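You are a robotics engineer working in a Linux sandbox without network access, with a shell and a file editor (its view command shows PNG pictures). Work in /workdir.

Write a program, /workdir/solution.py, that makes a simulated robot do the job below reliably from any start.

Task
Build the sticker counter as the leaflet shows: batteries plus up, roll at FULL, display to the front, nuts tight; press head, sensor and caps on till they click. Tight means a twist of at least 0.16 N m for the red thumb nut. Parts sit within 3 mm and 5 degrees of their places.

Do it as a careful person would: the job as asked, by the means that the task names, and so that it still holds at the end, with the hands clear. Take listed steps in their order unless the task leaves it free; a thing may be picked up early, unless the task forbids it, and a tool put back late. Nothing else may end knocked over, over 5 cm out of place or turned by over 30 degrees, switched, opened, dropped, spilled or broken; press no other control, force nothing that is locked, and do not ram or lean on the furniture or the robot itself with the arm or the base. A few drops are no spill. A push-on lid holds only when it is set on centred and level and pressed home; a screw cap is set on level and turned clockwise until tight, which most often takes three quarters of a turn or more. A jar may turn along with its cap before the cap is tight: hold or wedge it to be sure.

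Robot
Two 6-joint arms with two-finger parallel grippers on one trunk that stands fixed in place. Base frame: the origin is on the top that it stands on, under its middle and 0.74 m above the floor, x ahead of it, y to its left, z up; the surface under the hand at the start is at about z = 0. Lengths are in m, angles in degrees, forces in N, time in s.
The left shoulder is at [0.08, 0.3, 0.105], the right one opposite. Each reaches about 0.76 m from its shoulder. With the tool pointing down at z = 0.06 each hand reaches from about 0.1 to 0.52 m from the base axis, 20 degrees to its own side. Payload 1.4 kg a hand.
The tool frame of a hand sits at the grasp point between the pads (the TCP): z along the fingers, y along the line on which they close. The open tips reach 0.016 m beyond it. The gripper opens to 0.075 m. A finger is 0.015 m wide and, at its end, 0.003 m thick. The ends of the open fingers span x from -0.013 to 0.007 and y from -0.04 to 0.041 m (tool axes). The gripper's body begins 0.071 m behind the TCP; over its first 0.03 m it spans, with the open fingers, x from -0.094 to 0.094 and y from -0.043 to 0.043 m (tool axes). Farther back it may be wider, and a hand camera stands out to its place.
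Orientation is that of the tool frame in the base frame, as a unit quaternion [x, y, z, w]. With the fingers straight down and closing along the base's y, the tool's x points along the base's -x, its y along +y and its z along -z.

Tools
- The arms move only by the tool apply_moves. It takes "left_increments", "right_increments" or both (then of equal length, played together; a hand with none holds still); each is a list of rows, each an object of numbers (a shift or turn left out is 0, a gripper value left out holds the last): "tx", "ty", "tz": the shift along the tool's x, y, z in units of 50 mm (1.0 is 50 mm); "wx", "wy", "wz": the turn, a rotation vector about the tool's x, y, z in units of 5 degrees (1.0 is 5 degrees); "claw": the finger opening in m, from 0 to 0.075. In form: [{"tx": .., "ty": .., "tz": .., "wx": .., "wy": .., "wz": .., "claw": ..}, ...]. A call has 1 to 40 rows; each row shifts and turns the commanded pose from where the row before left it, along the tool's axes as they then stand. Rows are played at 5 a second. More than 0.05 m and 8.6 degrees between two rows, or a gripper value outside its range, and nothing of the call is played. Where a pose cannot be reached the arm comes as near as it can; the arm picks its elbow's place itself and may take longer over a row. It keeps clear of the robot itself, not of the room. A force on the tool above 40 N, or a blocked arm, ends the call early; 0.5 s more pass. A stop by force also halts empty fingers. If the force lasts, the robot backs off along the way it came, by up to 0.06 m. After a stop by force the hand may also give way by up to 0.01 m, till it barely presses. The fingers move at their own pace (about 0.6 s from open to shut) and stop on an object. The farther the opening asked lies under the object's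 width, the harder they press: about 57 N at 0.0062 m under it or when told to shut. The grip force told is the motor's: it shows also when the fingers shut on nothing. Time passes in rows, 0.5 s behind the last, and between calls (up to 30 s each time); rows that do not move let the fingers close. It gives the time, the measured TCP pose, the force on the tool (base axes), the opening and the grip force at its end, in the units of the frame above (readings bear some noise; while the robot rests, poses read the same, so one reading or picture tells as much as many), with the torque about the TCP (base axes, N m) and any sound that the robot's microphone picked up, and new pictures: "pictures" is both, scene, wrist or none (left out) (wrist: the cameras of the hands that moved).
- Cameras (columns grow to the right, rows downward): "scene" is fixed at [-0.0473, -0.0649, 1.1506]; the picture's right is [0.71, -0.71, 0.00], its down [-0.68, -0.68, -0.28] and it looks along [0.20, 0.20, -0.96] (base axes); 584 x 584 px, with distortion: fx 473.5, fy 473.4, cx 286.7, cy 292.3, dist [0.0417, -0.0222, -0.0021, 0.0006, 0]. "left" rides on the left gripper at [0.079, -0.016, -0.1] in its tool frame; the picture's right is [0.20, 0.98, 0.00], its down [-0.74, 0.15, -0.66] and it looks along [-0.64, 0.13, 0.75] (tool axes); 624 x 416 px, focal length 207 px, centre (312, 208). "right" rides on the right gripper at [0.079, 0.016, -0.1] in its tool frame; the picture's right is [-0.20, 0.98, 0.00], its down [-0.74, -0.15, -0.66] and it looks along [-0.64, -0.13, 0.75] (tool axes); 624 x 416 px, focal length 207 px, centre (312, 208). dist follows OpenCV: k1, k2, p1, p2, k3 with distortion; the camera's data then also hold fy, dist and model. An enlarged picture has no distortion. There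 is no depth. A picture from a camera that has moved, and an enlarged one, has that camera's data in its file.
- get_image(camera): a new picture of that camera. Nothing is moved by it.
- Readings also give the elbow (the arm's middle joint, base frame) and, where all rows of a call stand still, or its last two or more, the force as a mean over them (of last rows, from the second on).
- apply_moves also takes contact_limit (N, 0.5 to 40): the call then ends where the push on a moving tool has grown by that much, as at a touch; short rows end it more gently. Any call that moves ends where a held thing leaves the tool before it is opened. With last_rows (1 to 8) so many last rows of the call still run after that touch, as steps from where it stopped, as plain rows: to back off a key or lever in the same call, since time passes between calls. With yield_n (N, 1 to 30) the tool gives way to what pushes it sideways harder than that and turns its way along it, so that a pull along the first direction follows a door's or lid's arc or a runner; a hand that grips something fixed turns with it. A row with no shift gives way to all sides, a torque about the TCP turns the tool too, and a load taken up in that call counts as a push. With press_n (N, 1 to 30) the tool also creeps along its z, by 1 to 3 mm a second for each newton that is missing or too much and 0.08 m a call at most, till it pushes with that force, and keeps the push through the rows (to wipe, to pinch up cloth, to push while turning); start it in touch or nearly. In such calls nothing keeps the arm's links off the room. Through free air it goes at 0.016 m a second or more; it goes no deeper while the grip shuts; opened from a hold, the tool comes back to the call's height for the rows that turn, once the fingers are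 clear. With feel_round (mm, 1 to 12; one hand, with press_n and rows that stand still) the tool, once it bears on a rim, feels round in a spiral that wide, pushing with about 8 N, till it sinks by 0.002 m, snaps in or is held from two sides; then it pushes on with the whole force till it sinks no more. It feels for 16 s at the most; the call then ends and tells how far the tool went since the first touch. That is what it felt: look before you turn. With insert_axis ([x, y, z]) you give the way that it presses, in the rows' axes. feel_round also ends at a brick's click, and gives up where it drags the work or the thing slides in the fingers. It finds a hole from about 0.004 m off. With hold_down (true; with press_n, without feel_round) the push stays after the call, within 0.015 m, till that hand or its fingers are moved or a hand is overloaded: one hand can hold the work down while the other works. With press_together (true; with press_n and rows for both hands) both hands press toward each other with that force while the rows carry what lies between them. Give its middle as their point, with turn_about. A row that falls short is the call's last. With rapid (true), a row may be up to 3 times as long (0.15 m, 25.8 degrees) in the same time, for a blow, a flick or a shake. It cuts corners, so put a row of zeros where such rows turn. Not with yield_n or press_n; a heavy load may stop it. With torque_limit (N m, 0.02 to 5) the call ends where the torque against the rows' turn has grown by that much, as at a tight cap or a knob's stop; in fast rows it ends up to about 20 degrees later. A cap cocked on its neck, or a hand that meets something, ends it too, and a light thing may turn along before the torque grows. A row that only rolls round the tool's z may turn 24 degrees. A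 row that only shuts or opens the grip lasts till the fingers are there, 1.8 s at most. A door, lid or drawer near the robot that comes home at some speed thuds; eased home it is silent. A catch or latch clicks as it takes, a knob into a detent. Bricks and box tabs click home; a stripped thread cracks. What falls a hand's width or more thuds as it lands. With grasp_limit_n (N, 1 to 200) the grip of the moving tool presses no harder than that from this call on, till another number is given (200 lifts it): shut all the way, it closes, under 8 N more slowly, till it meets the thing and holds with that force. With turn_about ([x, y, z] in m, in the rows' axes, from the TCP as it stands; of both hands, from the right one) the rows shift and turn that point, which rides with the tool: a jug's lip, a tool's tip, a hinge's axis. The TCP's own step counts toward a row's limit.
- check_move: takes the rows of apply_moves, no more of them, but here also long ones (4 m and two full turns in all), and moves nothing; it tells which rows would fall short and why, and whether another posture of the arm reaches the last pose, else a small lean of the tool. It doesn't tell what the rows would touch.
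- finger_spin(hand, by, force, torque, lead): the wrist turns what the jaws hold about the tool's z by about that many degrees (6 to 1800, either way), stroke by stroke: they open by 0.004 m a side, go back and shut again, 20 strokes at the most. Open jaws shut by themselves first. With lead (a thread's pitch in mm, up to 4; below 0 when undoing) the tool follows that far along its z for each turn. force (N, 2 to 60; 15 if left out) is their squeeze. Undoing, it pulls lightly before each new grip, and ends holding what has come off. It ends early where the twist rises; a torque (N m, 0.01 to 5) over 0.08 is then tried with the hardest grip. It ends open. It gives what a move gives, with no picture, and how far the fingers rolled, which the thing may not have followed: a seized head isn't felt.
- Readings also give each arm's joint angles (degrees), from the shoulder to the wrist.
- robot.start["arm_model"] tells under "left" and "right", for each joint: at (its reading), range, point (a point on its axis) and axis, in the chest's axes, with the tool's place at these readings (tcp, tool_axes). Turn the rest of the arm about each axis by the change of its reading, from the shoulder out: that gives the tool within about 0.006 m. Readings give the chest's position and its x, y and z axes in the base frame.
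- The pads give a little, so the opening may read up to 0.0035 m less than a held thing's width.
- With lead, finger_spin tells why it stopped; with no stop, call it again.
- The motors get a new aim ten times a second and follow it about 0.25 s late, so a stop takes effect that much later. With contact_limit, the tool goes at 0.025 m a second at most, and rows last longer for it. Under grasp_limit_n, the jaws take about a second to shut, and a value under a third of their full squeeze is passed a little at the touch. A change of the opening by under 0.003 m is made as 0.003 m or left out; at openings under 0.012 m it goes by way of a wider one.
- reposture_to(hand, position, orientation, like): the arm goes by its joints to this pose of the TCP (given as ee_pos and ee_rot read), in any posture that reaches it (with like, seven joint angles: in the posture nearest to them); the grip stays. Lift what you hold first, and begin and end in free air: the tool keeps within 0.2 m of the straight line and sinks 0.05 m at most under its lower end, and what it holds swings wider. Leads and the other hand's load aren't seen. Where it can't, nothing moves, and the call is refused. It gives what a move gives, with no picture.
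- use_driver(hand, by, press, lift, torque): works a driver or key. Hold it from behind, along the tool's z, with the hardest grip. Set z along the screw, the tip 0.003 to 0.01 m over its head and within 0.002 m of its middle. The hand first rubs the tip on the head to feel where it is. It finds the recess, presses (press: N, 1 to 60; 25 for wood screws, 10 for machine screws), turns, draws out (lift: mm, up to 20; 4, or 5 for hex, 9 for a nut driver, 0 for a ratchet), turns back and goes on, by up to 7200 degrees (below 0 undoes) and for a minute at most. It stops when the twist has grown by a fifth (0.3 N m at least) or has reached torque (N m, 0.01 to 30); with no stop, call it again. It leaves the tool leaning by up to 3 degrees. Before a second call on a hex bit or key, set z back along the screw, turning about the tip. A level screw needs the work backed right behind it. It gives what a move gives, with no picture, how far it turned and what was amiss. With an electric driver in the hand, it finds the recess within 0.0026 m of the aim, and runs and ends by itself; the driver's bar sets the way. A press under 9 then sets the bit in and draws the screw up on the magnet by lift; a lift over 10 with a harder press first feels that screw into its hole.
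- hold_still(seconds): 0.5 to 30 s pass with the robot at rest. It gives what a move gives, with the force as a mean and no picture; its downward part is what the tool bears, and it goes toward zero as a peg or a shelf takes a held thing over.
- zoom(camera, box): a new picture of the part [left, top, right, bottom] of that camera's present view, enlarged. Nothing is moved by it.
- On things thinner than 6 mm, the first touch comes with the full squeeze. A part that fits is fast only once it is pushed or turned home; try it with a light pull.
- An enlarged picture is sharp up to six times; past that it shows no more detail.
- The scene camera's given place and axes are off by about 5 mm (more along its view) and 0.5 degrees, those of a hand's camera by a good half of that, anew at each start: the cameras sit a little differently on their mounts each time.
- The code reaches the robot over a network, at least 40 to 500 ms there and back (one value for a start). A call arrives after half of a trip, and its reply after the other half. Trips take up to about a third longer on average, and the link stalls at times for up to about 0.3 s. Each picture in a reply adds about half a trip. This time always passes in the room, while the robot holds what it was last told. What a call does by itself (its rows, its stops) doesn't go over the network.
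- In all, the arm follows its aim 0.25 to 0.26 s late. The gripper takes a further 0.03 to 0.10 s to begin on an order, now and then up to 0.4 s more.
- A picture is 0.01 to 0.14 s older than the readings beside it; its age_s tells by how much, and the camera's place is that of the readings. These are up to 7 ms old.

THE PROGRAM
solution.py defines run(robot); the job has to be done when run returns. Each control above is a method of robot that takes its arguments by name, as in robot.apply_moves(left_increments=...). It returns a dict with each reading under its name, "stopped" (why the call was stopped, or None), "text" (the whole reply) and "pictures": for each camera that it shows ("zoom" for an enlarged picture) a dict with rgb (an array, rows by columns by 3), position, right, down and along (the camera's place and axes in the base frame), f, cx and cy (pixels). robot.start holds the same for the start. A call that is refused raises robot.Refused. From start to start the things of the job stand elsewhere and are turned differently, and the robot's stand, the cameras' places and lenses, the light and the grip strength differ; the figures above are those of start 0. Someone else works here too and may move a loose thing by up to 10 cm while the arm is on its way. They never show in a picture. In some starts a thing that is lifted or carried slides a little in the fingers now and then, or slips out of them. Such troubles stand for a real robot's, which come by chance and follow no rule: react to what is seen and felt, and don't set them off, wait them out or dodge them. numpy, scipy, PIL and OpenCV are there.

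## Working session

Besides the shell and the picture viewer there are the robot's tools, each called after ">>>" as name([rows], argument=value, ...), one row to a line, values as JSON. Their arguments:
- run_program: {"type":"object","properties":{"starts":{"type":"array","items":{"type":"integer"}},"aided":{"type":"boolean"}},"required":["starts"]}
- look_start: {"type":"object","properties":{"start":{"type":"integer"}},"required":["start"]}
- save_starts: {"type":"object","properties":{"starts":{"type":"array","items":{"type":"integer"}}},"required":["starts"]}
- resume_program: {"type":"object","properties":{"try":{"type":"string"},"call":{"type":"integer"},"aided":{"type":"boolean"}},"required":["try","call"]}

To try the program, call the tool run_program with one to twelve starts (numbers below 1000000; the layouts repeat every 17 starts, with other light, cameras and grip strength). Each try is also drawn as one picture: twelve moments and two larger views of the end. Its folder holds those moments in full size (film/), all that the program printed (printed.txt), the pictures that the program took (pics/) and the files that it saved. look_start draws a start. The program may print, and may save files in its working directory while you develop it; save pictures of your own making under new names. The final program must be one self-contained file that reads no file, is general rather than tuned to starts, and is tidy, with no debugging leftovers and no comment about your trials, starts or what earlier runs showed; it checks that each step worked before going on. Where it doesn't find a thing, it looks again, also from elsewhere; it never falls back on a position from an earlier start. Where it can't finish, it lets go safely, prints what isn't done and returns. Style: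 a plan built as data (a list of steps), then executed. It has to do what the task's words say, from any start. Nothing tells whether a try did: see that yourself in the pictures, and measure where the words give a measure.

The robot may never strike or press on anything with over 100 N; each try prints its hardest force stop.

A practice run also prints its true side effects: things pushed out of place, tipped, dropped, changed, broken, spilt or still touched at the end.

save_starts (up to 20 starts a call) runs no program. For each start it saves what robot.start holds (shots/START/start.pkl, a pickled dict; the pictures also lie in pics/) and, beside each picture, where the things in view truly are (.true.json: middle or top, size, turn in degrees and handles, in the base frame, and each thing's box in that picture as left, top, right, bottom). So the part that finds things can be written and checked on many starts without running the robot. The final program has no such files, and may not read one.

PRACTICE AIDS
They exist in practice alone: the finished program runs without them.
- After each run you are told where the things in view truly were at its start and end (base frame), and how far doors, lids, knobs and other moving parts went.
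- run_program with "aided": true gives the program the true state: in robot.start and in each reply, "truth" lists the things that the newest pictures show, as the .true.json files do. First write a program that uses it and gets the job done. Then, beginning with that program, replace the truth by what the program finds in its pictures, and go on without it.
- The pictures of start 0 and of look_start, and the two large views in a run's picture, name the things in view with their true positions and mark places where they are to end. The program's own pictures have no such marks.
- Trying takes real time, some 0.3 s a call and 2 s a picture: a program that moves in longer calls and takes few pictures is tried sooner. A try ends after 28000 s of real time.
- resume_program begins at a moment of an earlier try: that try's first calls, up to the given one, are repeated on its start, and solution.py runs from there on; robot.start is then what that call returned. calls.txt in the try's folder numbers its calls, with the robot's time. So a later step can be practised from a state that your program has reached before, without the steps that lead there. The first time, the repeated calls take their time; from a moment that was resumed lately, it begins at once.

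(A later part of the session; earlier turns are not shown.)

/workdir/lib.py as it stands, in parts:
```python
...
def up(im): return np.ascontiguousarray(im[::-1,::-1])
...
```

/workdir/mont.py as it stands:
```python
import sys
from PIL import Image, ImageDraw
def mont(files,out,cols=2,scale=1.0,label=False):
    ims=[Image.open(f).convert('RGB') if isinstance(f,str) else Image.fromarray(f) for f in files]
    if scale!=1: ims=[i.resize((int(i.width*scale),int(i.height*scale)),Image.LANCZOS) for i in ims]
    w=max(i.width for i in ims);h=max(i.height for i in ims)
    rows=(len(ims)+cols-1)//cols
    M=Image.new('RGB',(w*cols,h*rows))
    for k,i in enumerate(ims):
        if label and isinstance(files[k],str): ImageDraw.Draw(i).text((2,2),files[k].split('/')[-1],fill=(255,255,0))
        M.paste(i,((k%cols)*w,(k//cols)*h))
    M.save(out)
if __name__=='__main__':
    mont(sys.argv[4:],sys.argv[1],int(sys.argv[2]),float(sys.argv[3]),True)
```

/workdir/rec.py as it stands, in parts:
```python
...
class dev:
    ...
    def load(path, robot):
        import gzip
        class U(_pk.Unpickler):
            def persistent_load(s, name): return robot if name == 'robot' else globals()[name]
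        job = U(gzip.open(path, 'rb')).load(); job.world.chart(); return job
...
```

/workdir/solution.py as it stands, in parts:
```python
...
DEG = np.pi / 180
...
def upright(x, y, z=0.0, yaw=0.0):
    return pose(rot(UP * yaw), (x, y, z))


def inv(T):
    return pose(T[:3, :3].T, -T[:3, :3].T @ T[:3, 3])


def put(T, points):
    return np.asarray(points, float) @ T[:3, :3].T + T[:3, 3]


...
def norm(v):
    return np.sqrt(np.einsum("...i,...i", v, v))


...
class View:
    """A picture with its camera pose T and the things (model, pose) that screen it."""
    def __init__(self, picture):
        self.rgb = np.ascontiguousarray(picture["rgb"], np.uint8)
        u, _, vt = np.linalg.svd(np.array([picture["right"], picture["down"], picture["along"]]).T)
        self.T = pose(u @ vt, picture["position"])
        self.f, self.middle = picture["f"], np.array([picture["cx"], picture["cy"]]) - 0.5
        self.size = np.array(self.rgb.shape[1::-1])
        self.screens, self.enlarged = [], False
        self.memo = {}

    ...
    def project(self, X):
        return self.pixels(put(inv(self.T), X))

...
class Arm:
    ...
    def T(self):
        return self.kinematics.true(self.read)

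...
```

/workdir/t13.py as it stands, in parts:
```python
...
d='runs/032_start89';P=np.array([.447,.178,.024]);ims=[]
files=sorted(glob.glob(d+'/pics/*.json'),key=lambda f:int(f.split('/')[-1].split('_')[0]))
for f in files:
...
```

View /workdir/v/disp.png

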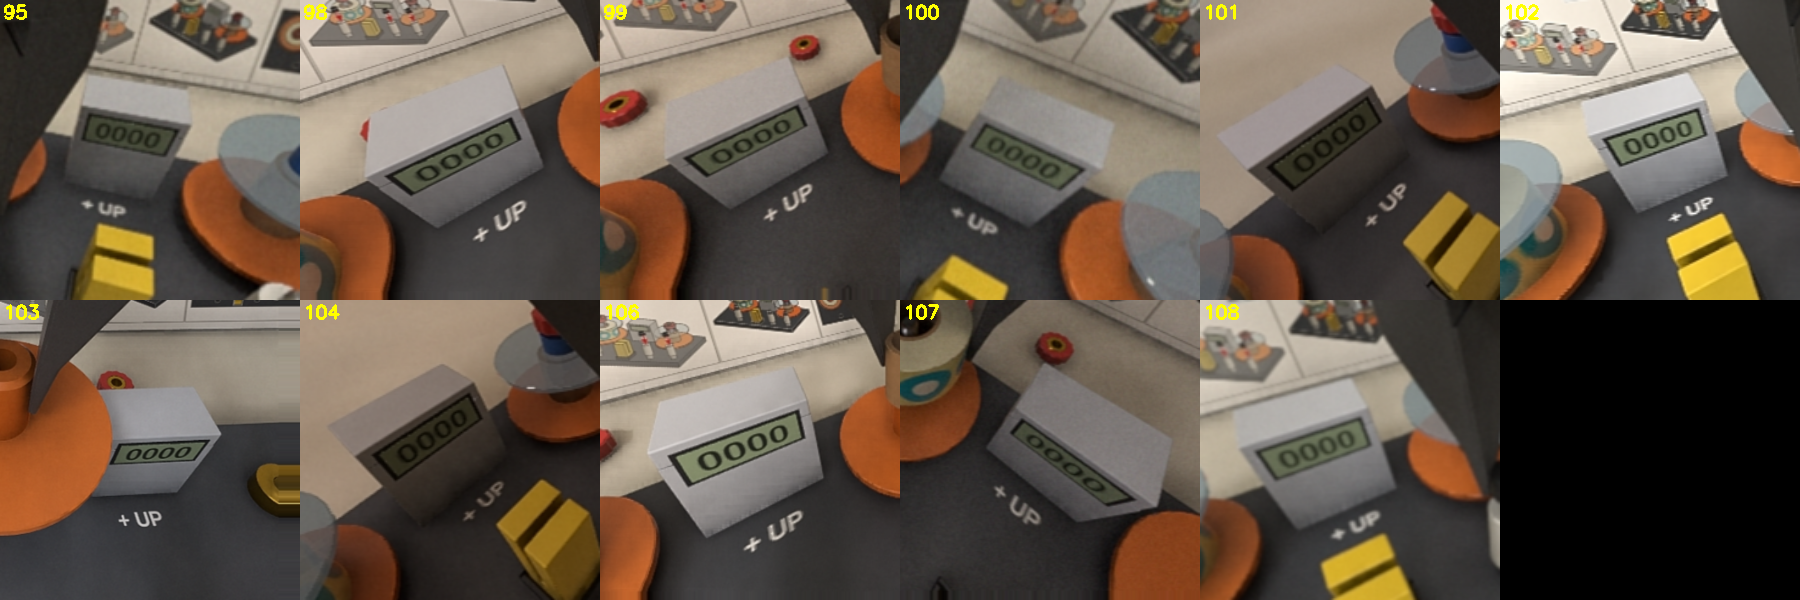

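View /workdir/v/bat2.png

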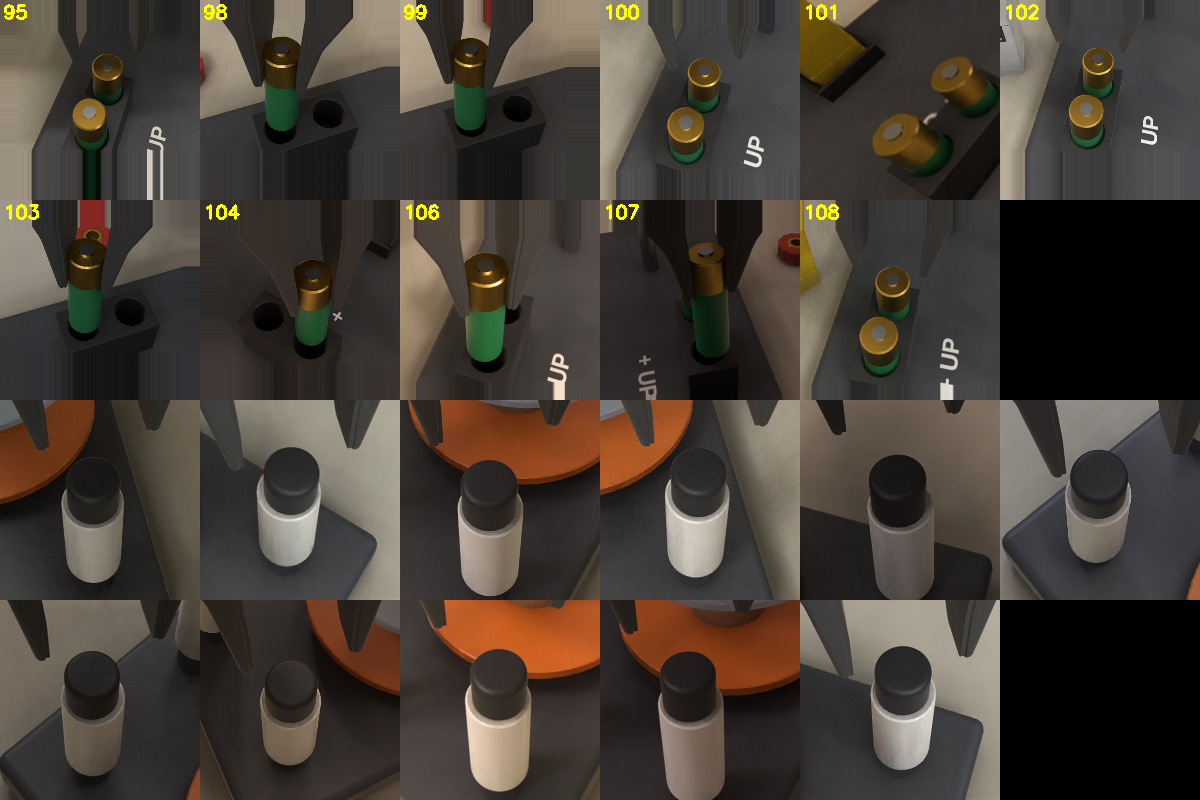

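View /workdir/v/bat3.png

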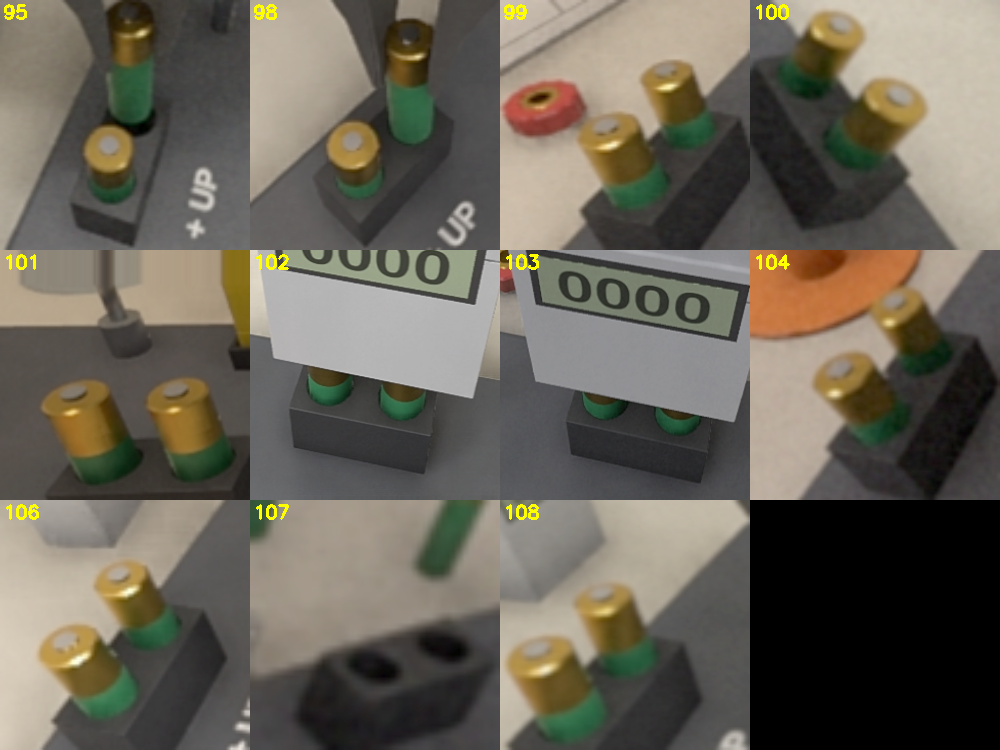

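View /workdir/v/chk.png

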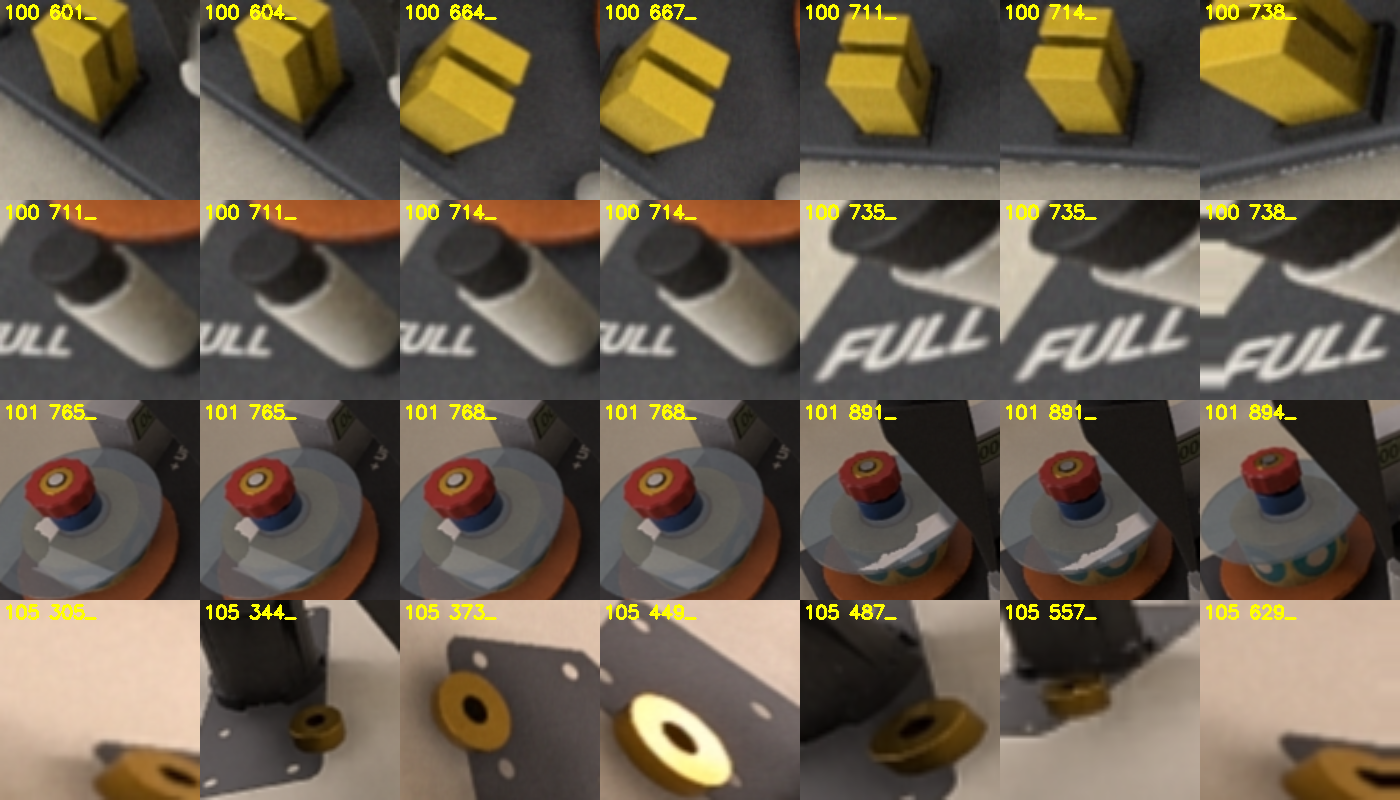

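View /workdir/runs/035_start105/film.png

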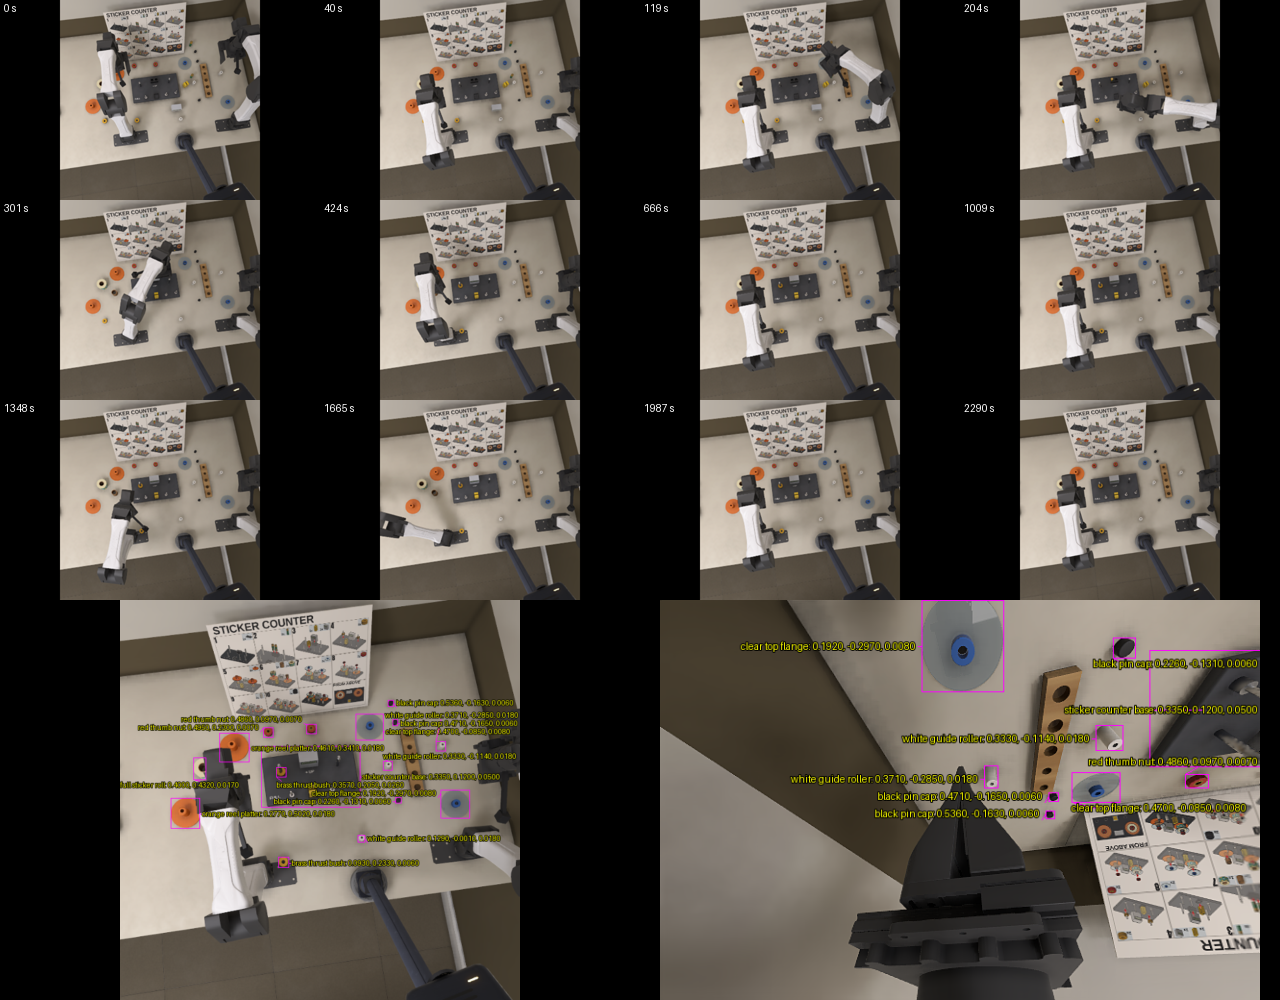

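```bash
cd /workdir && cat > chk.py <<'E'
import json
from lib import *
B=upright(.33,.036,0,-88*DEG);P=put(B,[0,.042,.06]);d='runs/035_start107'
files=sorted(glob.glob(d+'/pics/*.json'),key=lambda f:int(f.split('/')[-1].split('_')[0]));got=[]
for f in files[int(.1*len(files)):int(.45*len(files))]:
    j=json.load(open(f))
    if 'position' not in j: continue
    v=View(dict(j,rgb=np.zeros((416,624,3))))
    if put(inv(v.T),P)[2]<.05: continue
    u=v.project(P);r=int(.045*v.f/norm(v.T[:3,3]-P))
    if not (20<u[0]<604 and 10<u[1]<330) or r<35: continue
    c=up(cv2.resize(cv2.getRectSubPix(cv2.imread(f[:-5]+'.png'),(2*r,2*r),(float(u[0]),float(u[1]))),(200,200)));c=np.uint8(255*(c/255.)**.65);cv2.putText(c,f.split('/')[-1][:4],(3,18),0,.6,(0,255,255),2);got.append(c)
got=got[:21];got+=[0*got[0]]*(-len(got)%7)
cv2.imwrite('v/chk.png',np.vstack([np.hstack(got[k:k+7]) for k in range(0,len(got),7)]))
E
python3 chk.py; cmp solution.py runs/035_start108/solution.py && echo "solution.py is the validated version"; grep -n -i "start [0-9]\|trial\|debug\|todo\|earlier run" solution.py
```

```text
solution.py is the validated version
```

View /workdir/v/chk.png

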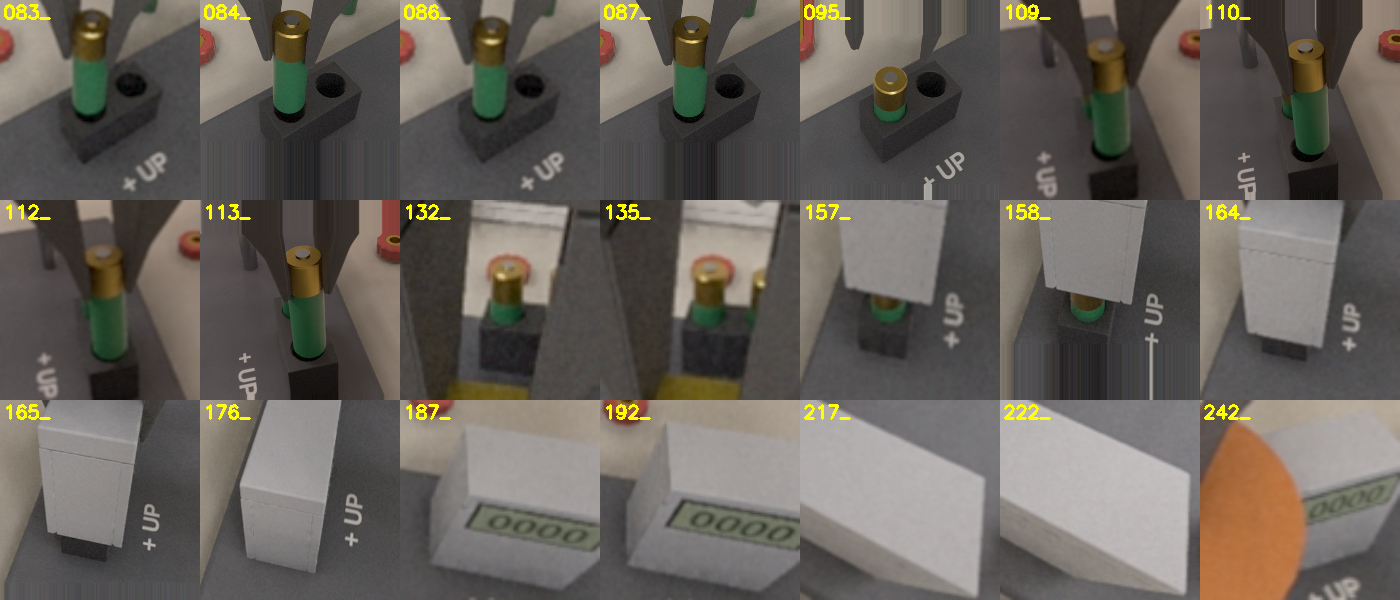

